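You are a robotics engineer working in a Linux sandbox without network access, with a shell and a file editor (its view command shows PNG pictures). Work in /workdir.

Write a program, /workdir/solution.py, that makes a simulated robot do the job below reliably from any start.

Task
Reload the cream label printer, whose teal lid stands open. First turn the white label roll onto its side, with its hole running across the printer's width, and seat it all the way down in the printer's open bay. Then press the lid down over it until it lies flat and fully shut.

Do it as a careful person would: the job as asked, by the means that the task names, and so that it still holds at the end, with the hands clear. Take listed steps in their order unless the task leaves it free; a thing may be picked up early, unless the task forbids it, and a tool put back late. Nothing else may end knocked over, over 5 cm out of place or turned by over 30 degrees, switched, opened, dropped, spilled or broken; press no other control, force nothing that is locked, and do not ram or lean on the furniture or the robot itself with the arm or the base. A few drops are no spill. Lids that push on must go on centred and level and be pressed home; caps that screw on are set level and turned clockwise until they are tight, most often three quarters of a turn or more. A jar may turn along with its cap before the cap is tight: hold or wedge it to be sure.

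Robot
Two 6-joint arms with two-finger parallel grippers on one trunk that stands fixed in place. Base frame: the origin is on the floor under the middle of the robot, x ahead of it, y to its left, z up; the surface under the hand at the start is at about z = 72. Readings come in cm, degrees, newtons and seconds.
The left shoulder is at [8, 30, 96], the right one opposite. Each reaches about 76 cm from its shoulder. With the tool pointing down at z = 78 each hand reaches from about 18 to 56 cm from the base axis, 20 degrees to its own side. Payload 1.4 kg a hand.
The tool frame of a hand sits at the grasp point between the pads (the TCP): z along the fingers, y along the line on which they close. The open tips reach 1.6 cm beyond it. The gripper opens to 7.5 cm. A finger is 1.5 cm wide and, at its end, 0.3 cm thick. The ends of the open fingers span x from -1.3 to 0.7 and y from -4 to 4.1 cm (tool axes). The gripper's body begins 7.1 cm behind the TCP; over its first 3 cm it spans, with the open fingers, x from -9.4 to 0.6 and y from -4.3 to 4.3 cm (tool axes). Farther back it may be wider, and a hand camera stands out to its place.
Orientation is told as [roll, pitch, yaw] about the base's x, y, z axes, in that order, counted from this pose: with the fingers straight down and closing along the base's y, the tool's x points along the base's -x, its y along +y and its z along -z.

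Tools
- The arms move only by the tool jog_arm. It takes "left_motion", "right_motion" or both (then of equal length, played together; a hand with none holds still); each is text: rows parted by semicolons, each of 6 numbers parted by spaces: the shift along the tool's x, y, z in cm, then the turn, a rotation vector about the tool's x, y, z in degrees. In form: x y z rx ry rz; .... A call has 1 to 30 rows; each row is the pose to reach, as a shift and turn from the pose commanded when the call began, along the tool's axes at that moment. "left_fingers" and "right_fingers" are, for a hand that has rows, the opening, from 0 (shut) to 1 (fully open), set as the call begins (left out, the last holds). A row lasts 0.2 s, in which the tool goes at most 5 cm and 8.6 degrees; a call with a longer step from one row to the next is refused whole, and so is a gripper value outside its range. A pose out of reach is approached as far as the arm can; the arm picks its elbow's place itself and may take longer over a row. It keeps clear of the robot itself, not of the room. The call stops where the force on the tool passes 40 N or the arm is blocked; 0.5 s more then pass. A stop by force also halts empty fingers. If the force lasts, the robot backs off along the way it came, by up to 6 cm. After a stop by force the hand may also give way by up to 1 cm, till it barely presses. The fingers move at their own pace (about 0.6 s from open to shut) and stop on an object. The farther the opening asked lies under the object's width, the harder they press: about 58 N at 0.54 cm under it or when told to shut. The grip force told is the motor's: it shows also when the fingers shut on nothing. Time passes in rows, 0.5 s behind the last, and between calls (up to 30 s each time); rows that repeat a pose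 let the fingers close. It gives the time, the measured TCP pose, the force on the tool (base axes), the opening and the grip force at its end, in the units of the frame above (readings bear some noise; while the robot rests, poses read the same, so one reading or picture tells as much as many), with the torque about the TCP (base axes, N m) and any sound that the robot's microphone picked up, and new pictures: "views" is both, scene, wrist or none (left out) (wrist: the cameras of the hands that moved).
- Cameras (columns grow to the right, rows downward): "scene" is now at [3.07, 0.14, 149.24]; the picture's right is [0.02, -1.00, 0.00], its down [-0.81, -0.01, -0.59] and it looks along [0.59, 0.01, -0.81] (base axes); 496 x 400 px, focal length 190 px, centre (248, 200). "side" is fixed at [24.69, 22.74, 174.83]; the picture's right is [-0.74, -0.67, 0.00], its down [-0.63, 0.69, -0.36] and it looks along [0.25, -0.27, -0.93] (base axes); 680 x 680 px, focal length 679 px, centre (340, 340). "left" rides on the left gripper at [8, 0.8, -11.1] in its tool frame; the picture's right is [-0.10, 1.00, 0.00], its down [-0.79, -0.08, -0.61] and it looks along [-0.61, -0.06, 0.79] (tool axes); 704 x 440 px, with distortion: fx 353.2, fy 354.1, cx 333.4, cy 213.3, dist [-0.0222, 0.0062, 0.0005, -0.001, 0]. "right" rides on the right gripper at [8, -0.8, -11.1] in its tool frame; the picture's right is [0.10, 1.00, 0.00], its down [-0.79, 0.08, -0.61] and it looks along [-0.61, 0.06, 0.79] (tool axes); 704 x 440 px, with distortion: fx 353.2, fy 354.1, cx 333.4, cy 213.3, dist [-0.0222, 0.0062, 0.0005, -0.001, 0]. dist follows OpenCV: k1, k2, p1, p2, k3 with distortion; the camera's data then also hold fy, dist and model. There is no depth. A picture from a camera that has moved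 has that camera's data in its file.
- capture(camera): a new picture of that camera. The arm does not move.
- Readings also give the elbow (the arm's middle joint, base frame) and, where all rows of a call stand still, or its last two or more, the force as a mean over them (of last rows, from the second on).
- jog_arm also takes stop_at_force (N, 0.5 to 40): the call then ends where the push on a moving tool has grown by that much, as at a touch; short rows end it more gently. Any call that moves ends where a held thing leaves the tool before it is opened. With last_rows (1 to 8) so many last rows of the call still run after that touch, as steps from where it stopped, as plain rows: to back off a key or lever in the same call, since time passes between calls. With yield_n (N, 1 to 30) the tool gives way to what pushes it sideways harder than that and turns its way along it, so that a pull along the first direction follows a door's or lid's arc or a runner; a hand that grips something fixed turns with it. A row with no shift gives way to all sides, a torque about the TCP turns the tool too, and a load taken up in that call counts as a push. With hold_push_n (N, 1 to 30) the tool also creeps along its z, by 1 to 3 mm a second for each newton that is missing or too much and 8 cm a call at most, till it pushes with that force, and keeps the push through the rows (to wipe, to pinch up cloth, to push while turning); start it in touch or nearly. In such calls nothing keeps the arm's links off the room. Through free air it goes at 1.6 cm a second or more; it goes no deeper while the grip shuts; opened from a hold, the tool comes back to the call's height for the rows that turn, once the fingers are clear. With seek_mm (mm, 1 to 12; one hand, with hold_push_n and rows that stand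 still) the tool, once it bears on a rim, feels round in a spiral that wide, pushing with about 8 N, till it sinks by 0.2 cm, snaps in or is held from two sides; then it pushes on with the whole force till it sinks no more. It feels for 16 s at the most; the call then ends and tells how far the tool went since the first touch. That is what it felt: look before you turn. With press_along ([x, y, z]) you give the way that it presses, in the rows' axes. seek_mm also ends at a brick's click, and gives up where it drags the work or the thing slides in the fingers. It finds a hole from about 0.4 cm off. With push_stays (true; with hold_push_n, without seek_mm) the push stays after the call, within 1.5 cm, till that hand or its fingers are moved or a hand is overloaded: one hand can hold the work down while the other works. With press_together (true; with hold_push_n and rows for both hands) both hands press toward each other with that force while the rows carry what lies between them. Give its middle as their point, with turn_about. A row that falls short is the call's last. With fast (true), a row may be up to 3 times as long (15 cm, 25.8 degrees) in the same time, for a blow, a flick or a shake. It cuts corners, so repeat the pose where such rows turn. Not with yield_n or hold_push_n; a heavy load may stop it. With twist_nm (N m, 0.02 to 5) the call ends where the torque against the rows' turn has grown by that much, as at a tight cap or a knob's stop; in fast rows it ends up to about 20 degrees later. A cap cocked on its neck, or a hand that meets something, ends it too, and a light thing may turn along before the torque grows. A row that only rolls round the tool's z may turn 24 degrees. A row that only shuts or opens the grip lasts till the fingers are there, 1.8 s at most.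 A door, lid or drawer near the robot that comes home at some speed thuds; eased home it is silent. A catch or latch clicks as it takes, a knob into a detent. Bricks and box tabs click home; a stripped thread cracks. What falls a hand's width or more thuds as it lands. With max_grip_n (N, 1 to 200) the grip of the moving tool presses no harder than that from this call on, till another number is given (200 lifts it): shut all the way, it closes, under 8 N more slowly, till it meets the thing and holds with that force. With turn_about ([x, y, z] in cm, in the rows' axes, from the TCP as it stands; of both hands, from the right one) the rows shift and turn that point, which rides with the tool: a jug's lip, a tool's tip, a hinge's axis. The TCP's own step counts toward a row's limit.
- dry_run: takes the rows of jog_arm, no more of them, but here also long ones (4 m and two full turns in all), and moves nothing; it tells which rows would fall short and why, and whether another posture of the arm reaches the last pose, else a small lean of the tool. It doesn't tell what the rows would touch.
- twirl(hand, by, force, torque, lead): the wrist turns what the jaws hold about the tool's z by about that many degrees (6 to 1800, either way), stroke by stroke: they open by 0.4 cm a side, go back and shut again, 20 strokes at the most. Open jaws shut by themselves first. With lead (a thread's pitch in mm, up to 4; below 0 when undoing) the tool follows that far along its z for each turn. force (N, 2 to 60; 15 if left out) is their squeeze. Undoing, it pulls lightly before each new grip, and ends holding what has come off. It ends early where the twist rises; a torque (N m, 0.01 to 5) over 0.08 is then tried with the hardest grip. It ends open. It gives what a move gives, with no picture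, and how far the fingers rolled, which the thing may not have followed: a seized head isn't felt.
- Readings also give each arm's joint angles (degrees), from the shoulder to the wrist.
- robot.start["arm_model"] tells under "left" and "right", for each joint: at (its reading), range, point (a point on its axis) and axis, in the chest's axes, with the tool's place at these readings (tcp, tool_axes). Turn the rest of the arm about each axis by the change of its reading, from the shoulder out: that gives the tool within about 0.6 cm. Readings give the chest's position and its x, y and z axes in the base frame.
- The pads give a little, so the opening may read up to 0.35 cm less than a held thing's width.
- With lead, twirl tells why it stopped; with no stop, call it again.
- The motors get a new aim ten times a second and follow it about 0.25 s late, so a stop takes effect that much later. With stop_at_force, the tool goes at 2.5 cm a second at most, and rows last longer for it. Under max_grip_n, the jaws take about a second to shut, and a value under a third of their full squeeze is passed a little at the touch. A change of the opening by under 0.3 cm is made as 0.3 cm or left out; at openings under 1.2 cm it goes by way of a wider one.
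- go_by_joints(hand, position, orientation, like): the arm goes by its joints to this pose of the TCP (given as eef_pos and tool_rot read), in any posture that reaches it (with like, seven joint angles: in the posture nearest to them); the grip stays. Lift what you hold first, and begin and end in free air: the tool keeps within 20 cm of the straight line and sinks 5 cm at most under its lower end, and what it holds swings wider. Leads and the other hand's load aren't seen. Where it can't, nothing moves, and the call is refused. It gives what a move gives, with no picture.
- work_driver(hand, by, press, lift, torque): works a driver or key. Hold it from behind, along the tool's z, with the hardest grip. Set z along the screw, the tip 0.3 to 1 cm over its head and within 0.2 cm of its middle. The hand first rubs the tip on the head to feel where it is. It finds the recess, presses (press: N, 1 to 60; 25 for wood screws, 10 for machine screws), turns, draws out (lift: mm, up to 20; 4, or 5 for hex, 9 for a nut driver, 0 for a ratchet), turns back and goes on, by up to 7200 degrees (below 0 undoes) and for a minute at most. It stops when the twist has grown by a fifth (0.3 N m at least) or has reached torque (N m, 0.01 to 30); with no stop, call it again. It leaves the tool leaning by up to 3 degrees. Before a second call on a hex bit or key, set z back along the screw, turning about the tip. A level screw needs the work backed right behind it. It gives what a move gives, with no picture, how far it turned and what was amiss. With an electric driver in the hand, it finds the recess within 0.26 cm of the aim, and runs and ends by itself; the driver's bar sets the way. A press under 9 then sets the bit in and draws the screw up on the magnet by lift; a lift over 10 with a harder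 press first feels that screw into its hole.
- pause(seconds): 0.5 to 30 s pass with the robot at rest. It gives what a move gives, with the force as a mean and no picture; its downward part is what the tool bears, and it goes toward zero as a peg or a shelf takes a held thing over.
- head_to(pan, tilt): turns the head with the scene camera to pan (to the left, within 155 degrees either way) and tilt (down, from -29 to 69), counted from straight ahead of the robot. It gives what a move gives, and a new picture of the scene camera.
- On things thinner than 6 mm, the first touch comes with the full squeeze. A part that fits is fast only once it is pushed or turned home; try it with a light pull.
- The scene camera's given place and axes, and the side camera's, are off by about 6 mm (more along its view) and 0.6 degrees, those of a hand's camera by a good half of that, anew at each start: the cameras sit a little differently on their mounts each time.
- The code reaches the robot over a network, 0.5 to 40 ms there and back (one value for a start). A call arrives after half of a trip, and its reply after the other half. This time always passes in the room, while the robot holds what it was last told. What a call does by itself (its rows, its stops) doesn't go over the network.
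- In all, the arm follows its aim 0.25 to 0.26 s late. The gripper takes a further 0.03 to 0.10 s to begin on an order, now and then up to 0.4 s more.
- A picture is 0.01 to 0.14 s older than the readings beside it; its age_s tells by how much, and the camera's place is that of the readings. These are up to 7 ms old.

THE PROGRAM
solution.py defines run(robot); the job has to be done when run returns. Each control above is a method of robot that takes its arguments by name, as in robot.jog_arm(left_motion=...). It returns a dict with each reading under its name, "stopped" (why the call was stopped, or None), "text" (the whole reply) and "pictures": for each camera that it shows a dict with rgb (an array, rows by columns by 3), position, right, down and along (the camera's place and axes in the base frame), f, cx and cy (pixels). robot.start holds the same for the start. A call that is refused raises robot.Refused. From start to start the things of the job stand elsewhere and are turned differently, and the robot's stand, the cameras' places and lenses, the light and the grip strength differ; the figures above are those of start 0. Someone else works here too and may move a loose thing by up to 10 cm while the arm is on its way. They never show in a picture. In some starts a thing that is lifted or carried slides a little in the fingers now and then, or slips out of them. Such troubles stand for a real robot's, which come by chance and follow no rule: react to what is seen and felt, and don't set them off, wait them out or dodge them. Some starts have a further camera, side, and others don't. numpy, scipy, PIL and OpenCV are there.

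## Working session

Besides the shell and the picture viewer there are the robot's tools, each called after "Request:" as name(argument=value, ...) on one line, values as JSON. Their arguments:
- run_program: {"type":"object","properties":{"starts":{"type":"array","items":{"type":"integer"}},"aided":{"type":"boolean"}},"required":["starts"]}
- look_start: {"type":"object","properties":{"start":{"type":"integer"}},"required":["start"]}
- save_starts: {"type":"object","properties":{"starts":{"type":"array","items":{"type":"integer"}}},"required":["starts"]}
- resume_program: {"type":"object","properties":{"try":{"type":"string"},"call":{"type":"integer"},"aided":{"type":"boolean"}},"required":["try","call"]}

Start 0 reads:
clock: 0.0
left_eef_pos: [39.73, 29.8, 88.56]
left_tool_rot: [-0.1, -0.1, -0.5]
left_ft_force: [0.4, 0.0, 0.2]
left_wrist_torque: [-0.02, -0.02, -0.02]
left_gripper_width: 7.51
left_finger_force: 0.2
left_joint angles: [0.3, 26.7, 0.0, 93.1, 60.1, 89.9, -0.2]
left_elbow: [19.9, 29.88, 119.62]
right_eef_pos: [39.83, -30.31, 88.45]
right_tool_rot: [-0.5, -0.3, 0.0]
right_ft_force: [0.1, -0.4, 0.4]
right_wrist_torque: [0.0, -0.02, -0.02]
right_gripper_width: 7.51
right_finger_force: 0.0
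right_joint angles: [-0.3, 26.8, 0.0, 93.2, 59.7, 90.5, -0.3]
right_elbow: [19.91, -30.09, 119.6]
chest position: [0.01, -0.01, 96.0]
chest axes: [[1.0, 0.0, 0.0], [0.0, 1.0, 0.0], [0.0, 0.0, 1.0]]
head pan, tilt: [1.1, 53.8]
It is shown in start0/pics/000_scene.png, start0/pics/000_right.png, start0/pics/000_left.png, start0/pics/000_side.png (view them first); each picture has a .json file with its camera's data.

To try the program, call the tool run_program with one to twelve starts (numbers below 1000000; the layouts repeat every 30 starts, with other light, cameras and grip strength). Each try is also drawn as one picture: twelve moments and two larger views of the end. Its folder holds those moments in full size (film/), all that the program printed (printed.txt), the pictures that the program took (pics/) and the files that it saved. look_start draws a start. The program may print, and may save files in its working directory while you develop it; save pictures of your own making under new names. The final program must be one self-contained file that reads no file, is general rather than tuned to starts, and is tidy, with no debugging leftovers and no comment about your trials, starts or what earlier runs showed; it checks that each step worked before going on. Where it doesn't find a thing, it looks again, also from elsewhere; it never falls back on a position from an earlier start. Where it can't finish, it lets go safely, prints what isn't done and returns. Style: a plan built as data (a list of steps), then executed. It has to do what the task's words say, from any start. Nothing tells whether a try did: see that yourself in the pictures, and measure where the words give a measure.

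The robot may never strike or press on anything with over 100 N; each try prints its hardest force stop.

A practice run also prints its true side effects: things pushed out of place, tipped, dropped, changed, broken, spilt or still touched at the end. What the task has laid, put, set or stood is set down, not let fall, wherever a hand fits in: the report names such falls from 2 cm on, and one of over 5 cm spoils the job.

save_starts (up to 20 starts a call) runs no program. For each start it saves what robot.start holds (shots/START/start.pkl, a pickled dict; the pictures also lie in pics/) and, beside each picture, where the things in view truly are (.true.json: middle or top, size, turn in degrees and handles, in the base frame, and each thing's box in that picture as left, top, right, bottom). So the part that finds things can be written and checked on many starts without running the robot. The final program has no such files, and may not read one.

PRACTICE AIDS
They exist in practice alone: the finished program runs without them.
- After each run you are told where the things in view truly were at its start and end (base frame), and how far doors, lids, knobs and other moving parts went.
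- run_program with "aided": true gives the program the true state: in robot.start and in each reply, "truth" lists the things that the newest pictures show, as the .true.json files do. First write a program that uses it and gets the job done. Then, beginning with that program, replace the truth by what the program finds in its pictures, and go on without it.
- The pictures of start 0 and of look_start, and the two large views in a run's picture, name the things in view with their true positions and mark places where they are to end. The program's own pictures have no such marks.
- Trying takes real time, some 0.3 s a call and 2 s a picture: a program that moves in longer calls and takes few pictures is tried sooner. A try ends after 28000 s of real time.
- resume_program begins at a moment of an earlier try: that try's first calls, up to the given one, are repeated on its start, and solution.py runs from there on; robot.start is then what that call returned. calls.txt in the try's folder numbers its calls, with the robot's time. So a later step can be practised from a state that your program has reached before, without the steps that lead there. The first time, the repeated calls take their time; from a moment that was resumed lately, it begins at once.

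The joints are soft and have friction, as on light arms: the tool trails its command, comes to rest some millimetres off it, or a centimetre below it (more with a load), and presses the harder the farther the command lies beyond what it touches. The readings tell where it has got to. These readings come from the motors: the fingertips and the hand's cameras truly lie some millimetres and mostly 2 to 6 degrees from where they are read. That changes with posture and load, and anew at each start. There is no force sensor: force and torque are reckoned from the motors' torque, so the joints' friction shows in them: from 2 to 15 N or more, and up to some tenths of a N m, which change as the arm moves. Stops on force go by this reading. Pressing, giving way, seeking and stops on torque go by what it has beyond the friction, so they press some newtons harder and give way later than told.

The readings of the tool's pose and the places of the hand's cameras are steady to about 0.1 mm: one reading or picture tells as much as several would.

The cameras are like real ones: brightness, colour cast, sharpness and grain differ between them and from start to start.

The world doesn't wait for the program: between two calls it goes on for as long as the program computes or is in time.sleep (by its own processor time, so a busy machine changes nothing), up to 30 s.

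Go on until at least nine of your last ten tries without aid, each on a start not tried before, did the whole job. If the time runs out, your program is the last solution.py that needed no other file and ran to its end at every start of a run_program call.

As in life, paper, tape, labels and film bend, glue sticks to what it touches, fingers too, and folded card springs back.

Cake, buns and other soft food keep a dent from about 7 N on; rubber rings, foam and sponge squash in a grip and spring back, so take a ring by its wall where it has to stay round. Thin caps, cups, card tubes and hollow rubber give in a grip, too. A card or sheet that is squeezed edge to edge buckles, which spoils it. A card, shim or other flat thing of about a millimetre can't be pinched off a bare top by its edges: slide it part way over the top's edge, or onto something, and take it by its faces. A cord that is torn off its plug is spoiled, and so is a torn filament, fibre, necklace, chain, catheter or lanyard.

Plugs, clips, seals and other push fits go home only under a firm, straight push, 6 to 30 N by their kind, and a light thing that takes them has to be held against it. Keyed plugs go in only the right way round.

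```bash
cd /workdir; ls -laR . | head -50; cat start0/pics/*.json; nproc; free -g; python3 -c "import cv2, scipy, numpy, sys; print(cv2.__version__, scipy.__version__, numpy.__version__, sys.version)"; pip list 2>/dev/null
```

```text
.:
total 16
drwxr-xr-x  4 agent agent 4096 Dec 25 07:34 .
drwxr-xr-x 22 root  root  4096 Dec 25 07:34 ..
drwxr-xr-x  2 agent agent 4096 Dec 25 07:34 pics
drwxr-xr-x  3 agent agent 4096 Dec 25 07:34 start0

./pics:
total 8
drwxr-xr-x 2 agent agent 4096 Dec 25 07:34 .
drwxr-xr-x 4 agent agent 4096 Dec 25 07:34 ..

./start0:
total 12
drwxr-xr-x 3 agent agent 4096 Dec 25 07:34 .
drwxr-xr-x 4 agent agent 4096 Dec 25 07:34 ..
drwxr-xr-x 2 agent agent 4096 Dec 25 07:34 pics

./start0/pics:
total 1692
drwxr-xr-x 2 agent agent   4096 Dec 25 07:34 .
drwxr-xr-x 3 agent agent   4096 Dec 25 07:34 ..
-rw-r--r-- 1 agent agent    273 Jan  1  1970 000_left.json
-rw-r--r-- 1 agent agent 408282 Jan  1  1970 000_left.png
-rw-r--r-- 1 agent agent    273 Jan  1  1970 000_right.json
-rw-r--r-- 1 agent agent 358289 Jan  1  1970 000_right.png
-rw-r--r-- 1 agent agent    193 Jan  1  1970 000_scene.json
-rw-r--r-- 1 agent agent 290719 Jan  1  1970 000_scene.png
-rw-r--r-- 1 agent agent    196 Jan  1  1970 000_side.json
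-rw-r--r-- 1 agent agent 645396 Jan  1  1970 000_side.png
{"position": [31.74, 30.8, 99.72], "right": [0.1059, 0.9944, -0.0025], "down": [0.7858, -0.0821, 0.613], "along": [0.6094, -0.0669, -0.7901], "f": 353.2, "cx": 333.4, "cy": 213.3, "fy": 354.1, "dist": [-0.0222, 0.0062, 0.0005, -0.001, 0], "model": "radial", "age_s": 0.091}{"position": [31.76, -31.03, 99.48], "right": [-0.0978, 0.9952, -0.0089], "down": [0.7844, 0.0826, 0.6147], "along": [0.6125, 0.0531, -0.7887], "f": 353.2, "cx": 333.4, "cy": 213.3, "fy": 354.1, "dist": [-0.0222, 0.0062, 0.0005, -0.001, 0], "model": "radial", "age_s": 0.1}{"position": [3.07, 0.14, 149.24], "right": [0.0185, -0.9998, 0.0], "down": [-0.8069, -0.0149, -0.5905], "along": [0.5904, 0.0109, -0.807], "f": 189.7, "cx": 248.0, "cy": 200.0, "age_s": 0.099}{"position": [24.69, 22.74, 174.83], "right": [-0.7395, -0.6732, 0.0], "down": [-0.6268, 0.6885, -0.3649], "along": [0.2457, -0.2699, -0.931], "f": 679.3, "cx": 340.0, "cy": 340.0, "age_s": 0.116}2
               total        used        free      shared  buff/cache   available
Mem:               3           0           3           0           0           3
Swap:              0           0           0
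4.12.0 1.16.1 2.3.5 3.13.15 (main, Aug  5 2026, 12:25:43) [GCC 15.3.0]
```

View /workdir/start0/pics/000_scene.png

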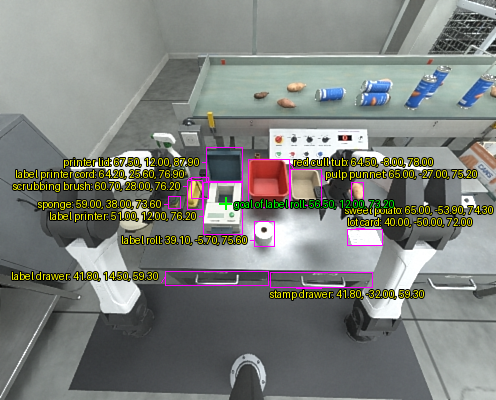

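View /workdir/start0/pics/000_right.png

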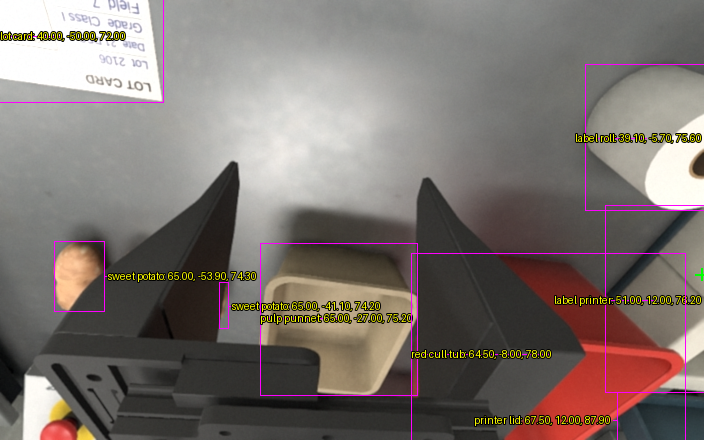

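View /workdir/start0/pics/000_left.png

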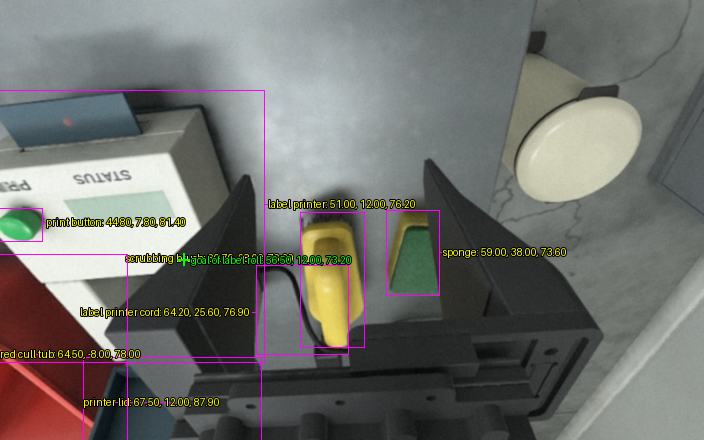

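View /workdir/start0/pics/000_side.png

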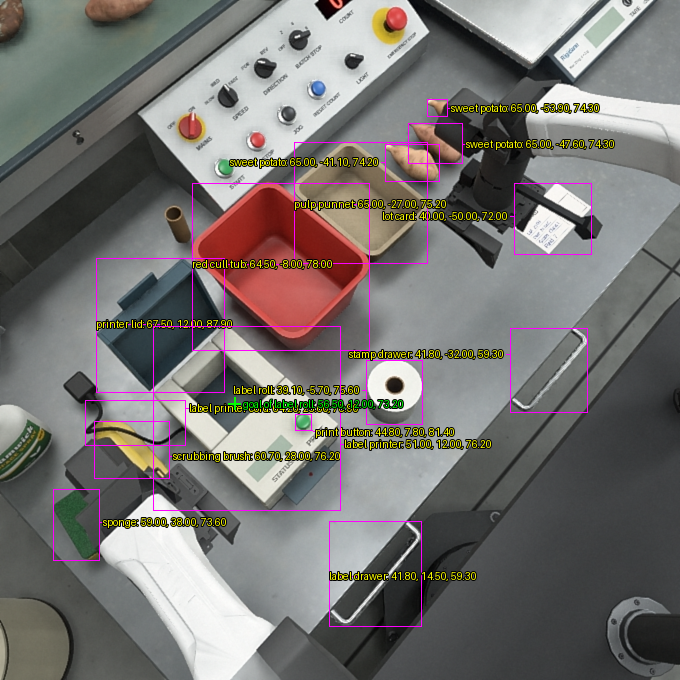

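Request:
save_starts(starts=[0,1,2,3,4,5,6,7,8,9,10,11,12,13,14,15,16,17,18,19])

```text
shots/0: start.pkl, pics/000_scene.true.json, pics/000_right.true.json, pics/000_left.true.json, pics/000_side.true.json
shots/1: start.pkl, pics/000_scene.true.json, pics/000_right.true.json, pics/000_left.true.json, pics/000_side.true.json
shots/2: start.pkl, pics/000_scene.true.json, pics/000_right.true.json, pics/000_left.true.json, pics/000_side.true.json
shots/3: start.pkl, pics/000_scene.true.json, pics/000_right.true.json, pics/000_left.true.json, pics/000_side.true.json
shots/4: start.pkl, pics/000_scene.true.json, pics/000_right.true.json, pics/000_left.true.json, pics/000_side.true.json
shots/5: start.pkl, pics/000_scene.true.json, pics/000_right.true.json, pics/000_left.true.json, pics/000_side.true.json
shots/6: start.pkl, pics/000_scene.true.json, pics/000_right.true.json, pics/000_left.true.json, pics/000_side.true.json
shots/7: start.pkl, pics/000_scene.true.json, pics/000_right.true.json, pics/000_left.true.json, pics/000_side.true.json
shots/8: start.pkl, pics/000_scene.true.json, pics/000_right.true.json, pics/000_left.true.json, pics/000_side.true.json
shots/9: start.pkl, pics/000_scene.true.json, pics/000_right.true.json, pics/000_left.true.json, pics/000_side.true.json
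shots/10: start.pkl, pics/000_scene.true.json, pics/000_right.true.json, pics/000_left.true.json, pics/000_side.true.json
shots/11: start.pkl, pics/000_scene.true.json, pics/000_right.true.json, pics/000_left.true.json, pics/000_side.true.json
shots/12: start.pkl, pics/000_scene.true.json, pics/000_right.true.json, pics/000_left.true.json, pics/000_side.true.json
shots/13: start.pkl, pics/000_scene.true.json, pics/000_right.true.json, pics/000_left.true.json, pics/000_side.true.json
shots/14: start.pkl, pics/000_scene.true.json, pics/000_right.true.json, pics/000_left.true.json, pics/000_side.true.json
shots/15: start.pkl, pics/000_scene.true.json, pics/000_right.true.json, pics/000_left.true.json, pics/000_side.true.json
shots/16: start.pkl, pics/000_scene.true.json, pics/000_right.true.json, pics/000_left.true.json, pics/000_side.true.json
shots/17: start.pkl, pics/000_scene.true.json, pics/000_right.true.json, pics/000_left.true.json, pics/000_side.true.json
shots/18: start.pkl, pics/000_scene.true.json, pics/000_right.true.json, pics/000_left.true.json, pics/000_side.true.json
shots/19: start.pkl, pics/000_scene.true.json, pics/000_right.true.json, pics/000_left.true.json, pics/000_side.true.json
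```

```bash
cd /workdir; ls shots/0 shots/0/pics; cat shots/0/pics/000_side.true.json; echo; python3 -c "
import pickle
s=pickle.load(open('shots/0/start.pkl','rb'))
for k,v in s.items():
    if k=='pictures':
        for c,p in v.items(): print(c,{a:(b if a!='rgb' else b.shape) for a,b in p.items()})
    else: print(k,repr(v))
"
```

```text
shots/0:
pics
start.pkl

shots/0/pics:
000_left.json
000_left.png
000_left.true.json
000_right.json
000_right.png
000_right.true.json
000_scene.json
000_scene.png
000_scene.true.json
000_side.json
000_side.png
000_side.true.json
{"time_s": 0.0, "things": [{"name": "label roll", "centre": [39.1, -5.7, 75.6], "size": [8.0, 8.0, 7.2], "yaw": -168.0, "tilt": 0, "foot_top_z": [72.0, 79.2], "box": [366, 360, 422, 424]}, {"name": "roll bay", "top": [56.5, 12.0, 73.2], "size": [8.0, 10.0], "yaw": -90.0}, {"name": "printer lid", "centre": [67.5, 12.0, 87.9], "handles": [[69.3, 12.0, 95.9]], "moves": "turns", "axis": [0.0, 1.0, 0.0], "pivot": [64.2, 12.0, 80.6], "now": 100.0, "shut_open": [0.0, 100.0], "box": [96, 258, 224, 392]}, {"name": "print button", "centre": [44.8, 7.8, 81.4], "handles": [[44.8, 7.8, 81.9]], "moves": "slides", "axis": [0.0, 0.0, -1.0], "now": -0.0, "shut_open": [0.0, 0.3], "box": [295, 414, 311, 430]}, {"name": "scrubbing brush", "centre": [60.7, 28.0, 76.2], "size": [16.3, 6.3, 8.4], "yaw": 0.0, "tilt": 0, "foot_top_z": [72.0, 80.4], "handles": [[59.7, 28.0, 79.5]], "box": [94, 421, 169, 478]}, {"name": "label printer", "centre": [51.0, 12.0, 76.2], "size": [15.0, 26.0, 8.5], "yaw": -90.0, "tilt": 0, "foot_top_z": [72.0, 80.5], "box": [153, 326, 340, 510]}, {"name": "lot card", "centre": [40.0, -50.0, 72.0], "size": [12.7, 7.6, 0.0], "yaw": -90.0, "tilt": 0, "foot_top_z": [72.0, 72.0], "box": [514, 183, 591, 254]}, {"name":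 "sponge", "centre": [59.0, 38.0, 73.6], "corners": [[63.9, 40.2, 72.3], [55.1, 41.7, 72.3], [54.1, 35.8, 73.7], [62.9, 34.3, 74.9]], "top_z": 75.2, "box": [53, 489, 99, 560]}, {"name": "label printer cord", "centre": [64.2, 25.6, 76.9], "corners": [[72.0, 26.0, 75.3], [67.3, 29.6, 78.7], [59.9, 23.8, 74.9], [59.0, 19.5, 74.0]], "top_z": 80.5, "box": [85, 400, 185, 445]}, {"name": "pulp punnet", "centre": [65.0, -27.0, 75.2], "size": [13.5, 18.5, 6.5], "yaw": -92.0, "tilt": 0, "foot_top_z": [72.0, 78.5], "box": [294, 142, 427, 263]}, {"name": "stamp drawer", "centre": [41.8, -32.0, 59.3], "handles": [[22.0, -32.0, 61.0]], "moves": "slides", "axis": [-1.0, 0.0, 0.0], "now": 0.0, "shut_open": [0.0, 38.0], "box": [510, 328, 587, 412]}, {"name": "sweet potato", "centre": [65.0, -41.1, 74.2], "size": [10.9, 5.2, 4.4], "yaw": 6.0, "tilt": 0, "foot_top_z": [72.0, 76.4], "box": [385, 144, 439, 181]}, {"name": "sweet potato", "centre": [65.0, -47.6, 74.3], "size": [11.7, 5.2, 4.6], "yaw": 2.0, "tilt": 0, "foot_top_z": [72.0, 76.6], "box": [408, 123, 462, 163]}, {"name": "label drawer", "centre": [41.8, 14.5, 59.3], "handles": [[22.0, 14.5, 61.0]], "moves": "slides", "axis": [-1.0, 0.0, 0.0], "now": 0.0, "shut_open": [0.0, 38.0], "box": [329, 521, 421, 626]}, {"name": "red cull tub", "centre": [64.5, -8.0, 78.0], "size": [17.0, 22.0, 12.0], "yaw": -90.0, "tilt": 0, "foot_top_z": [72.0, 84.0], "box": [192, 183, 369, 350]}, {"name": "sweet potato", "centre": [65.0, -53.9, 74.3], "size": [12.5, 5.3, 4.7], "yaw": -2.0, "tilt": 0, "foot_top_z": [72.0, 76.7], "box": [427, 99, 447, 116]}]}
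stopped None
text 'clock: 0.0\nleft_eef_pos: [39.73, 29.8, 88.56]\nleft_tool_rot: [-0.1, -0.1, -0.5]\nleft_ft_force: [0.4, 0.0, 0.2]\nleft_wrist_torque: [-0.02, -0.02, -0.02]\nleft_gripper_width: 7.51\nleft_finger_force: 0.2\nleft_joint angles: [0.3, 26.7, 0.0, 93.1, 60.1, 89.9, -0.2]\nleft_elbow: [19.9, 29.88, 119.62]\nright_eef_pos: [39.83, -30.31, 88.45]\nright_tool_rot: [-0.5, -0.3, 0.0]\nright_ft_force: [0.1, -0.4, 0.4]\nright_wrist_torque: [0.0, -0.02, -0.02]\nright_gripper_width: 7.51\nright_finger_force: 0.0\nright_joint angles: [-0.3, 26.8, 0.0, 93.2, 59.7, 90.5, -0.3]\nright_elbow: [19.91, -30.09, 119.6]\nchest position: [0.01, -0.01, 96.0]\nchest axes: [[1.0, 0.0, 0.0], [0.0, 1.0, 0.0], [0.0, 0.0, 1.0]]\nhead pan, tilt: [1.1, 53.8]'
clock 0.0
left_eef_pos [39.73, 29.8, 88.56]
left_tool_rot [-0.1, -0.1, -0.5]
left_ft_force [0.4, 0.0, 0.2]
left_wrist_torque [-0.02, -0.02, -0.02]
left_gripper_width 7.51
left_finger_force 0.2
left_joint angles [0.3, 26.7, 0.0, 93.1, 60.1, 89.9, -0.2]
left_elbow [19.9, 29.88, 119.62]
right_eef_pos [39.83, -30.31, 88.45]
right_tool_rot [-0.5, -0.3, 0.0]
right_ft_force [0.1, -0.4, 0.4]
right_wrist_torque [0.0, -0.02, -0.02]
right_gripper_width 7.51
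right_finger_force 0.0
right_joint angles [-0.3, 26.8, 0.0, 93.2, 59.7, 90.5, -0.3]
right_elbow [19.91, -30.09, 119.6]
chest position [0.01, -0.01, 96.0]
chest axes [[1.0, 0.0, 0.0], [0.0, 1.0, 0.0], [0.0, 0.0, 1.0]]
head pan, tilt [1.1, 53.8]
scene {'position': array([3.0700e+00, 1.4000e-01, 1.4924e+02]), 'right': array([ 0.0185, -0.9998,  0.    ]), 'down': array([-0.8069, -0.0149, -0.5905]), 'along': array([ 0.5904,  0.0109, -0.807 ]), 'f': 189.7, 'cx': 248.0, 'cy': 200.0, 'age_s': 0.099, 'rgb': (400, 496, 3)}
right {'position': array([ 31.76, -31.03,  99.48]), 'right': array([-0.0978,  0.9952, -0.0089]), 'down': array([0.7844, 0.0826, 0.6147]), 'along': array([ 0.6125,  0.0531, -0.7887]), 'f': 353.2, 'cx': 333.4, 'cy': 213.3, 'fy': 354.1, 'dist': array([-0.0222,  0.0062,  0.0005, -0.001 ,  0.    ]), 'model': 'radial', 'age_s': 0.1, 'rgb': (440, 704, 3)}
left {'position': array([31.74, 30.8 , 99.72]), 'right': array([ 0.1059,  0.9944, -0.0025]), 'down': array([ 0.7858, -0.0821,  0.613 ]), 'along': array([ 0.6094, -0.0669, -0.7901]), 'f': 353.2, 'cx': 333.4, 'cy': 213.3, 'fy': 354.1, 'dist': array([-0.0222,  0.0062,  0.0005, -0.001 ,  0.    ]), 'model': 'radial', 'age_s': 0.091, 'rgb': (440, 704, 3)}
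side {'position': array([ 24.69,  22.74, 174.83]), 'right': array([-0.7395, -0.6732,  0.    ]), 'down': array([-0.6268,  0.6885, -0.3649]), 'along': array([ 0.2457, -0.2699, -0.931 ]), 'f': 679.3, 'cx': 340.0, 'cy': 340.0, 'age_s': 0.116, 'rgb': (680, 680, 3)}
arm_model {'left': {'at': [0.29, 26.69, 0.0, 93.15, 60.08, 89.87, -0.23], 'range': [[-148.0, 173.0], [-88.0, 118.0], [0.0, 0.0], [2.0, 175.0], [-88.0, 88.0], [2.0, 178.0], [-118.0, 118.0]], 'point': [[6.0, 30.0, -4.09], [8.0, 29.99, 0.0], [8.0, 29.99, 0.0], [19.86, 29.93, 23.59], [44.1, 29.81, 16.6], [48.06, 29.79, 9.2], [44.11, 29.8, 5.67]], 'axis': [[0.0, 0.0, -1.0], [0.005, 1.0, 0.0], [0.0, 0.0, 0.0], [0.005, 1.0, 0.0], [0.005, 1.0, 0.0], [1.0, -0.005, 0.0014], [-0.0014, 0.0023, 1.0]], 'slides': [False, False, False, False, False, False, False], 'tcp': [39.73, 29.81, -7.44], 'tool_axes': [[-1.0, 0.009, -0.0014], [0.009, 1.0, -0.0023], [0.0014, -0.0023, -1.0]]}, 'right': {'at': [-0.26, 26.81, 0.0, 93.22, 59.69, 90.47, -0.25], 'range': [[-148.0, 173.0], [-88.0, 118.0], [0.0, 0.0], [2.0, 175.0], [-88.0, 88.0], [2.0, 178.0], [-118.0, 118.0]], 'point': [[6.0, -30.0, -4.09], [8.0, -30.01, 0.0], [8.0, -30.01, 0.0], [19.91, -30.06, 23.56], [44.12, -30.17, 16.49], [48.11, -30.19, 9.11], [44.17, -30.2, 5.56]], 'axis': [[0.0, 0.0, 1.0], [0.0046, 1.0, 0.0], [0.0, 0.0, 0.0], [0.0046, 1.0, 0.0], [0.0046, 1.0, 0.0], [-1.0, 0.0046, -0.0048], [0.0048, -0.0082, -1.0]], 'slides': [False, False, False, False, False, False, False], 'tcp': [39.84, -30.31, -7.56], 'tool_axes': [[-1.0, 0.0001, -0.0048], [0.0002, 1.0, -0.0082], [0.0048, -0.0082, -1.0]]}}
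```

Request:
save_starts(starts=[20,21,22,23,24,25,26,27,28,29,30,31,32,33,34,35,36,37,38,39])

```text
shots/20: start.pkl, pics/000_scene.true.json, pics/000_right.true.json, pics/000_left.true.json, pics/000_side.true.json
shots/21: start.pkl, pics/000_scene.true.json, pics/000_right.true.json, pics/000_left.true.json, pics/000_side.true.json
shots/22: start.pkl, pics/000_scene.true.json, pics/000_right.true.json, pics/000_left.true.json, pics/000_side.true.json
shots/23: start.pkl, pics/000_scene.true.json, pics/000_right.true.json, pics/000_left.true.json, pics/000_side.true.json
shots/24: start.pkl, pics/000_scene.true.json, pics/000_right.true.json, pics/000_left.true.json, pics/000_side.true.json
shots/25: start.pkl, pics/000_scene.true.json, pics/000_right.true.json, pics/000_left.true.json, pics/000_side.true.json
shots/26: start.pkl, pics/000_scene.true.json, pics/000_right.true.json, pics/000_left.true.json, pics/000_side.true.json
shots/27: start.pkl, pics/000_scene.true.json, pics/000_right.true.json, pics/000_left.true.json, pics/000_side.true.json
shots/28: start.pkl, pics/000_scene.true.json, pics/000_right.true.json, pics/000_left.true.json, pics/000_side.true.json
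shots/29: start.pkl, pics/000_scene.true.json, pics/000_right.true.json, pics/000_left.true.json, pics/000_side.true.json
shots/30: start.pkl, pics/000_scene.true.json, pics/000_right.true.json, pics/000_left.true.json, pics/000_side.true.json
shots/31: start.pkl, pics/000_scene.true.json, pics/000_right.true.json, pics/000_left.true.json, pics/000_side.true.json
shots/32: start.pkl, pics/000_scene.true.json, pics/000_right.true.json, pics/000_left.true.json, pics/000_side.true.json
shots/33: start.pkl, pics/000_scene.true.json, pics/000_right.true.json, pics/000_left.true.json, pics/000_side.true.json
shots/34: start.pkl, pics/000_scene.true.json, pics/000_right.true.json, pics/000_left.true.json, pics/000_side.true.json
shots/35: start.pkl, pics/000_scene.true.json, pics/000_right.true.json, pics/000_left.true.json, pics/000_side.true.json
shots/36: start.pkl, pics/000_scene.true.json, pics/000_right.true.json, pics/000_left.true.json, pics/000_side.true.json
shots/37: start.pkl, pics/000_scene.true.json, pics/000_right.true.json, pics/000_left.true.json, pics/000_side.true.json
shots/38: start.pkl, pics/000_scene.true.json, pics/000_right.true.json, pics/000_left.true.json, pics/000_side.true.json
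shots/39: start.pkl, pics/000_scene.true.json, pics/000_right.true.json, pics/000_left.true.json, pics/000_side.true.json
```

```bash
cd /workdir; mkdir -p dev; cat > dev/truth.py <<'E'
import json,glob,pickle
def truth(n):
    T={}
    for f in sorted(glob.glob(f'/workdir/shots/{n}/pics/*.true.json')):
        for t in json.load(open(f))['things']:
            T.setdefault(t['name'],t)
    return T
def start(n): return pickle.load(open(f'/workdir/shots/{n}/start.pkl','rb'))
if __name__=='__main__':
  for n in range(40):
    T=truth(n); s=start(n)
    r=T['label roll'];p=T['label printer'];b=T.get('roll bay',{});l=T['printer lid']
    print(n,'roll',r['centre'],r['size'],r['tilt'],'| pr',p['centre'],p['size'],p['yaw'],'| bay',b.get('top'),b.get('size'),'| lid',l['pivot'],l['now'],l['handles'],list(s['pictures'])[-1], s['left_eef_pos'],s['chest position'])
E
python3 dev/truth.py
```

```text
0 roll [39.1, -5.7, 75.6] [8.0, 8.0, 7.2] 0 | pr [51.0, 12.0, 76.2] [15.0, 26.0, 8.5] -90.0 | bay [56.5, 12.0, 73.2] [8.0, 10.0] | lid [64.2, 12.0, 80.6] 100.0 [[69.3, 12.0, 95.9]] side [39.73, 29.8, 88.56] [0.01, -0.01, 96.0]
1 roll [34.8, -21.9, 75.6] [8.0, 8.0, 7.2] 0 | pr [46.0, 12.0, 76.2] [15.0, 26.0, 8.5] -90.0 | bay [51.5, 12.0, 73.2] [8.0, 10.0] | lid [59.2, 12.0, 80.6] 100.0 [[64.3, 12.0, 95.9]] side [39.74, 30.07, 88.6] [-0.0, -0.01, 95.99]
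2 roll [38.5, -11.7, 75.6] [8.0, 8.0, 7.2] 0 | pr [46.0, 12.0, 76.2] [15.0, 26.0, 8.5] -90.0 | bay [51.5, 12.0, 73.2] [8.0, 10.0] | lid [59.2, 12.0, 80.6] 100.0 [[64.3, 12.0, 95.9]] side [39.73, 29.73, 88.63] [0.01, -0.0, 96.0]
3 roll [42.9, -13.8, 75.6] [8.0, 8.0, 7.2] 0 | pr [51.0, 7.0, 76.2] [15.0, 26.0, 8.5] -90.0 | bay [56.5, 7.0, 73.2] [8.0, 10.0] | lid [64.2, 7.0, 80.6] 100.0 [[69.3, 7.0, 95.9]] side [39.35, 29.99, 89.33] [-0.0, -0.0, 95.99]
4 roll [25.1, 0.7, 75.6] [8.0, 8.0, 7.2] 0 | pr [46.0, 12.0, 76.2] [15.0, 26.0, 8.5] -90.0 | bay [51.5, 12.0, 73.2] [8.0, 10.0] | lid [59.2, 12.0, 80.6] 100.0 [[64.3, 12.0, 95.9]] side [39.79, 29.75, 88.62] [0.02, -0.0, 96.0]
5 roll [34.6, -17.5, 75.6] [8.0, 8.0, 7.2] 0 | pr [51.0, 7.0, 76.2] [15.0, 26.0, 8.5] -90.0 | bay [56.5, 7.0, 73.2] [8.0, 10.0] | lid [64.2, 7.0, 80.6] 100.0 [[69.3, 7.0, 95.9]] side [39.79, 30.14, 88.58] [-0.0, -0.01, 95.99]
6 roll [35.3, -8.2, 75.6] [8.0, 8.0, 7.2] 0 | pr [51.0, 12.0, 76.2] [15.0, 26.0, 8.5] -90.0 | bay [56.5, 12.0, 73.2] [8.0, 10.0] | lid [64.2, 12.0, 80.6] 100.0 [[69.3, 12.0, 95.9]] side [39.77, 29.98, 88.52] [-0.0, -0.01, 96.0]
7 roll [32.5, -19.3, 75.6] [8.0, 8.0, 7.2] 0 | pr [41.0, 12.0, 76.2] [15.0, 26.0, 8.5] -90.0 | bay [46.5, 12.0, 73.2] [8.0, 10.0] | lid [54.2, 12.0, 80.6] 100.0 [[59.3, 12.0, 95.9]] side [39.67, 30.04, 88.51] [-0.0, 0.01, 96.0]
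8 roll [30.1, -10.5, 75.6] [8.0, 8.0, 7.2] 0 | pr [46.0, 12.0, 76.2] [15.0, 26.0, 8.5] -90.0 | bay [51.5, 12.0, 73.2] [8.0, 10.0] | lid [59.2, 12.0, 80.6] 100.0 [[64.3, 12.0, 95.9]] side [39.82, 30.31, 88.47] [-0.01, -0.0, 96.02]
9 roll [30.4, -20.5, 75.6] [8.0, 8.0, 7.2] 0 | pr [46.0, 12.0, 76.2] [15.0, 26.0, 8.5] -90.0 | bay [51.5, 12.0, 73.2] [8.0, 10.0] | lid [59.2, 12.0, 80.6] 100.0 [[64.3, 12.0, 95.9]] side [39.8, 29.85, 88.53] [-0.0, 0.01, 96.02]
10 roll [39.7, -27.4, 75.6] [8.0, 8.0, 7.2] 0 | pr [46.0, 7.0, 76.2] [15.0, 26.0, 8.5] -90.0 | bay [51.5, 7.0, 73.2] [8.0, 10.0] | lid [59.2, 7.0, 80.6] 100.0 [[64.3, 7.0, 95.9]] side [39.91, 29.84, 88.51] [-0.02, -0.01, 96.0]
11 roll [29.9, -12.9, 75.6] [8.0, 8.0, 7.2] 0 | pr [41.0, 12.0, 76.2] [15.0, 26.0, 8.5] -90.0 | bay [46.5, 12.0, 73.2] [8.0, 10.0] | lid [54.2, 12.0, 80.6] 100.0 [[59.3, 12.0, 95.9]] side [39.85, 30.04, 89.48] [-0.01, 0.01, 96.01]
12 roll [34.1, -8.2, 75.6] [8.0, 8.0, 7.2] 0 | pr [46.0, 12.0, 76.2] [15.0, 26.0, 8.5] -90.0 | bay [51.5, 12.0, 73.2] [8.0, 10.0] | lid [59.2, 12.0, 80.6] 100.0 [[64.3, 12.0, 95.9]] side [39.8, 30.11, 88.58] [-0.01, -0.02, 96.0]
13 roll [34.5, -10.1, 75.6] [8.0, 8.0, 7.2] 0 | pr [46.0, 12.0, 76.2] [15.0, 26.0, 8.5] -90.0 | bay [51.5, 12.0, 73.2] [8.0, 10.0] | lid [59.2, 12.0, 80.6] 100.0 [[64.3, 12.0, 95.9]] side [39.84, 30.0, 88.59] [-0.01, 0.01, 96.0]
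14 roll [30.1, -21.6, 75.6] [8.0, 8.0, 7.2] 0 | pr [46.0, 12.0, 76.2] [15.0, 26.0, 8.5] -90.0 | bay [51.5, 12.0, 73.2] [8.0, 10.0] | lid [59.2, 12.0, 80.6] 100.0 [[64.3, 12.0, 95.9]] side [39.76, 30.07, 88.51] [0.0, -0.0, 95.99]
15 roll [32.6, -4.9, 75.6] [8.0, 8.0, 7.2] 0 | pr [51.0, 12.0, 76.2] [15.0, 26.0, 8.5] -90.0 | bay [56.5, 12.0, 73.2] [8.0, 10.0] | lid [64.2, 12.0, 80.6] 100.0 [[69.3, 12.0, 95.9]] side [39.87, 30.28, 88.54] [-0.01, 0.01, 96.0]
16 roll [32.1, -22.5, 75.6] [8.0, 8.0, 7.2] 0 | pr [41.0, 7.0, 76.2] [15.0, 26.0, 8.5] -90.0 | bay [46.5, 7.0, 73.2] [8.0, 10.0] | lid [54.2, 7.0, 80.6] 100.0 [[59.3, 7.0, 95.9]] side [39.97, 29.73, 89.32] [0.01, -0.01, 95.98]
17 roll [33.4, -11.0, 75.6] [8.0, 8.0, 7.2] 0 | pr [41.0, 7.0, 76.2] [15.0, 26.0, 8.5] -90.0 | bay [46.5, 7.0, 73.2] [8.0, 10.0] | lid [54.2, 7.0, 80.6] 100.0 [[59.3, 7.0, 95.9]] side [39.74, 30.01, 88.58] [0.02, -0.01, 95.99]
18 roll [26.7, -7.6, 75.6] [8.0, 8.0, 7.2] 0 | pr [41.0, 7.0, 76.2] [15.0, 26.0, 8.5] -90.0 | bay [46.5, 7.0, 73.2] [8.0, 10.0] | lid [54.2, 7.0, 80.6] 100.0 [[59.3, 7.0, 95.9]] side [39.8, 30.27, 88.5] [0.0, -0.01, 96.01]
19 roll [30.0, -3.3, 75.6] [8.0, 8.0, 7.2] 0 | pr [51.0, 17.0, 76.2] [15.0, 26.0, 8.5] -90.0 | bay [56.5, 17.0, 73.2] [8.0, 10.0] | lid [64.2, 17.0, 80.6] 100.0 [[69.3, 17.0, 95.9]] side [39.67, 29.97, 88.5] [-0.0, -0.0, 96.01]
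20 roll [35.7, -3.3, 75.6] [8.0, 8.0, 7.2] 0 | pr [46.0, 12.0, 76.2] [15.0, 26.0, 8.5] -90.0 | bay [51.5, 12.0, 73.2] [8.0, 10.0] | lid [59.2, 12.0, 80.6] 100.0 [[64.3, 12.0, 95.9]] side [39.73, 29.83, 88.5] [-0.01, -0.01, 95.98]
21 roll [35.9, -13.0, 75.6] [8.0, 8.0, 7.2] 0 | pr [51.0, 7.0, 76.2] [15.0, 26.0, 8.5] -90.0 | bay [56.5, 7.0, 73.2] [8.0, 10.0] | lid [64.2, 7.0, 80.6] 100.0 [[69.3, 7.0, 95.9]] side [39.79, 30.29, 88.54] [0.0, 0.01, 95.99]
22 roll [23.6, 1.6, 75.6] [8.0, 8.0, 7.2] 0 | pr [46.0, 17.0, 76.2] [15.0, 26.0, 8.5] -90.0 | bay [51.5, 17.0, 73.2] [8.0, 10.0] | lid [59.2, 17.0, 80.6] 100.0 [[64.3, 17.0, 95.9]] side [39.93, 30.02, 88.54] [0.01, -0.01, 96.0]
23 roll [29.0, -11.3, 75.6] [8.0, 8.0, 7.2] 0 | pr [46.0, 17.0, 76.2] [15.0, 26.0, 8.5] -90.0 | bay [51.5, 17.0, 73.2] [8.0, 10.0] | lid [59.2, 17.0, 80.6] 100.0 [[64.3, 17.0, 95.9]] side [39.76, 29.98, 88.5] [-0.01, -0.01, 96.0]
24 roll [24.7, -11.6, 75.6] [8.0, 8.0, 7.2] 0 | pr [46.0, 12.0, 76.2] [15.0, 26.0, 8.5] -90.0 | bay [51.5, 12.0, 73.2] [8.0, 10.0] | lid [59.2, 12.0, 80.6] 100.0 [[64.3, 12.0, 95.9]] side [39.66, 29.97, 88.5] [-0.0, -0.0, 95.98]
25 roll [26.5, -11.1, 75.6] [8.0, 8.0, 7.2] 0 | pr [46.0, 12.0, 76.2] [15.0, 26.0, 8.5] -90.0 | bay [51.5, 12.0, 73.2] [8.0, 10.0] | lid [59.2, 12.0, 80.6] 100.0 [[64.3, 12.0, 95.9]] side [39.93, 30.15, 88.53] [0.01, -0.0, 96.0]
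26 roll [23.1, -7.0, 75.6] [8.0, 8.0, 7.2] 0 | pr [41.0, 12.0, 76.2] [15.0, 26.0, 8.5] -90.0 | bay [46.5, 12.0, 73.2] [8.0, 10.0] | lid [54.2, 12.0, 80.6] 100.0 [[59.3, 12.0, 95.9]] side [39.78, 29.96, 88.47] [-0.01, -0.02, 96.01]
27 roll [28.6, -4.7, 75.6] [8.0, 8.0, 7.2] 0 | pr [46.0, 17.0, 76.2] [15.0, 26.0, 8.5] -90.0 | bay [51.5, 17.0, 73.2] [8.0, 10.0] | lid [59.2, 17.0, 80.6] 100.0 [[64.3, 17.0, 95.9]] side [39.64, 30.27, 88.67] [0.01, 0.0, 96.0]
28 roll [36.2, -15.0, 75.6] [8.0, 8.0, 7.2] 0 | pr [46.0, 12.0, 76.2] [15.0, 26.0, 8.5] -90.0 | bay [51.5, 12.0, 73.2] [8.0, 10.0] | lid [59.2, 12.0, 80.6] 100.0 [[64.3, 12.0, 95.9]] side [39.8, 29.97, 88.59] [-0.01, 0.0, 95.98]
29 roll [37.3, -9.3, 75.6] [8.0, 8.0, 7.2] 0 | pr [51.0, 17.0, 76.2] [15.0, 26.0, 8.5] -90.0 | bay [56.5, 17.0, 73.2] [8.0, 10.0] | lid [64.2, 17.0, 80.6] 100.0 [[69.3, 17.0, 95.9]] side [39.77, 30.28, 88.67] [-0.0, 0.02, 96.01]
30 roll [39.1, -5.7, 75.6] [8.0, 8.0, 7.2] 0 | pr [51.0, 12.0, 76.2] [15.0, 26.0, 8.5] -90.0 | bay [56.5, 12.0, 73.2] [8.0, 10.0] | lid [64.2, 12.0, 80.6] 100.0 [[69.3, 12.0, 95.9]] side [39.72, 30.11, 88.6] [0.0, -0.01, 96.0]
31 roll [34.8, -21.9, 75.6] [8.0, 8.0, 7.2] 0 | pr [46.0, 12.0, 76.2] [15.0, 26.0, 8.5] -90.0 | bay [51.5, 12.0, 73.2] [8.0, 10.0] | lid [59.2, 12.0, 80.6] 100.0 [[64.3, 12.0, 95.9]] side [39.73, 30.17, 88.58] [-0.0, -0.01, 96.02]
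32 roll [38.5, -11.7, 75.6] [8.0, 8.0, 7.2] 0 | pr [46.0, 12.0, 76.2] [15.0, 26.0, 8.5] -90.0 | bay [51.5, 12.0, 73.2] [8.0, 10.0] | lid [59.2, 12.0, 80.6] 100.0 [[64.3, 12.0, 95.9]] side [39.71, 29.96, 88.53] [-0.02, -0.0, 95.99]
33 roll [42.9, -13.8, 75.6] [8.0, 8.0, 7.2] 0 | pr [51.0, 7.0, 76.2] [15.0, 26.0, 8.5] -90.0 | bay [56.5, 7.0, 73.2] [8.0, 10.0] | lid [64.2, 7.0, 80.6] 100.0 [[69.3, 7.0, 95.9]] side [39.24, 30.3, 89.03] [-0.0, -0.01, 96.01]
34 roll [25.1, 0.7, 75.6] [8.0, 8.0, 7.2] 0 | pr [46.0, 12.0, 76.2] [15.0, 26.0, 8.5] -90.0 | bay [51.5, 12.0, 73.2] [8.0, 10.0] | lid [59.2, 12.0, 80.6] 100.0 [[64.3, 12.0, 95.9]] side [39.72, 30.22, 88.46] [0.01, -0.01, 96.01]
35 roll [34.6, -17.5, 75.6] [8.0, 8.0, 7.2] 0 | pr [51.0, 7.0, 76.2] [15.0, 26.0, 8.5] -90.0 | bay [56.5, 7.0, 73.2] [8.0, 10.0] | lid [64.2, 7.0, 80.6] 100.0 [[69.3, 7.0, 95.9]] side [39.78, 29.67, 88.64] [0.01, 0.01, 95.99]
36 roll [35.3, -8.2, 75.6] [8.0, 8.0, 7.2] 0 | pr [51.0, 12.0, 76.2] [15.0, 26.0, 8.5] -90.0 | bay [56.5, 12.0, 73.2] [8.0, 10.0] | lid [64.2, 12.0, 80.6] 100.0 [[69.3, 12.0, 95.9]] side [39.81, 30.2, 88.48] [0.01, 0.01, 96.01]
37 roll [32.5, -19.3, 75.6] [8.0, 8.0, 7.2] 0 | pr [41.0, 12.0, 76.2] [15.0, 26.0, 8.5] -90.0 | bay [46.5, 12.0, 73.2] [8.0, 10.0] | lid [54.2, 12.0, 80.6] 100.0 [[59.3, 12.0, 95.9]] side [39.62, 29.94, 88.52] [-0.0, -0.01, 96.0]
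38 roll [30.1, -10.5, 75.6] [8.0, 8.0, 7.2] 0 | pr [46.0, 12.0, 76.2] [15.0, 26.0, 8.5] -90.0 | bay [51.5, 12.0, 73.2] [8.0, 10.0] | lid [59.2, 12.0, 80.6] 100.0 [[64.3, 12.0, 95.9]] side [39.82, 29.77, 88.5] [-0.01, -0.01, 95.98]
39 roll [30.4, -20.5, 75.6] [8.0, 8.0, 7.2] 0 | pr [46.0, 12.0, 76.2] [15.0, 26.0, 8.5] -90.0 | bay [51.5, 12.0, 73.2] [8.0, 10.0] | lid [59.2, 12.0, 80.6] 100.0 [[64.3, 12.0, 95.9]] side [39.79, 30.03, 88.54] [0.01, -0.0, 95.98]
```

```bash
cd /workdir; cat > dev/mont.py <<'E'
import sys,cv2,numpy as np
sys.path.insert(0,'dev')
from truth import *
def mont(ims,cols):
    h=max(i.shape[0] for i in ims);w=max(i.shape[1] for i in ims)
    rows=(len(ims)+cols-1)//cols
    M=np.zeros((rows*h,cols*w,3),np.uint8)
    for k,i in enumerate(ims): M[k//cols*h:k//cols*h+i.shape[0],k%cols*w:k%cols*w+i.shape[1]]=i
    return M
if __name__=='__main__':
  ims=[]
  for n in range(20):
    im=cv2.imread(f'shots/{n}/pics/000_scene.png')
    im=cv2.resize(im[90:300,110:390],None,fx=1.5,fy=1.5,interpolation=cv2.INTER_CUBIC)
    cv2.putText(im,str(n),(5,20),0,0.7,(0,255,255),2)
    ims.append(im)
  cv2.imwrite('dev/m.png',mont(ims,4))
E
python3 dev/mont.py
```

```text
(no output)
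```

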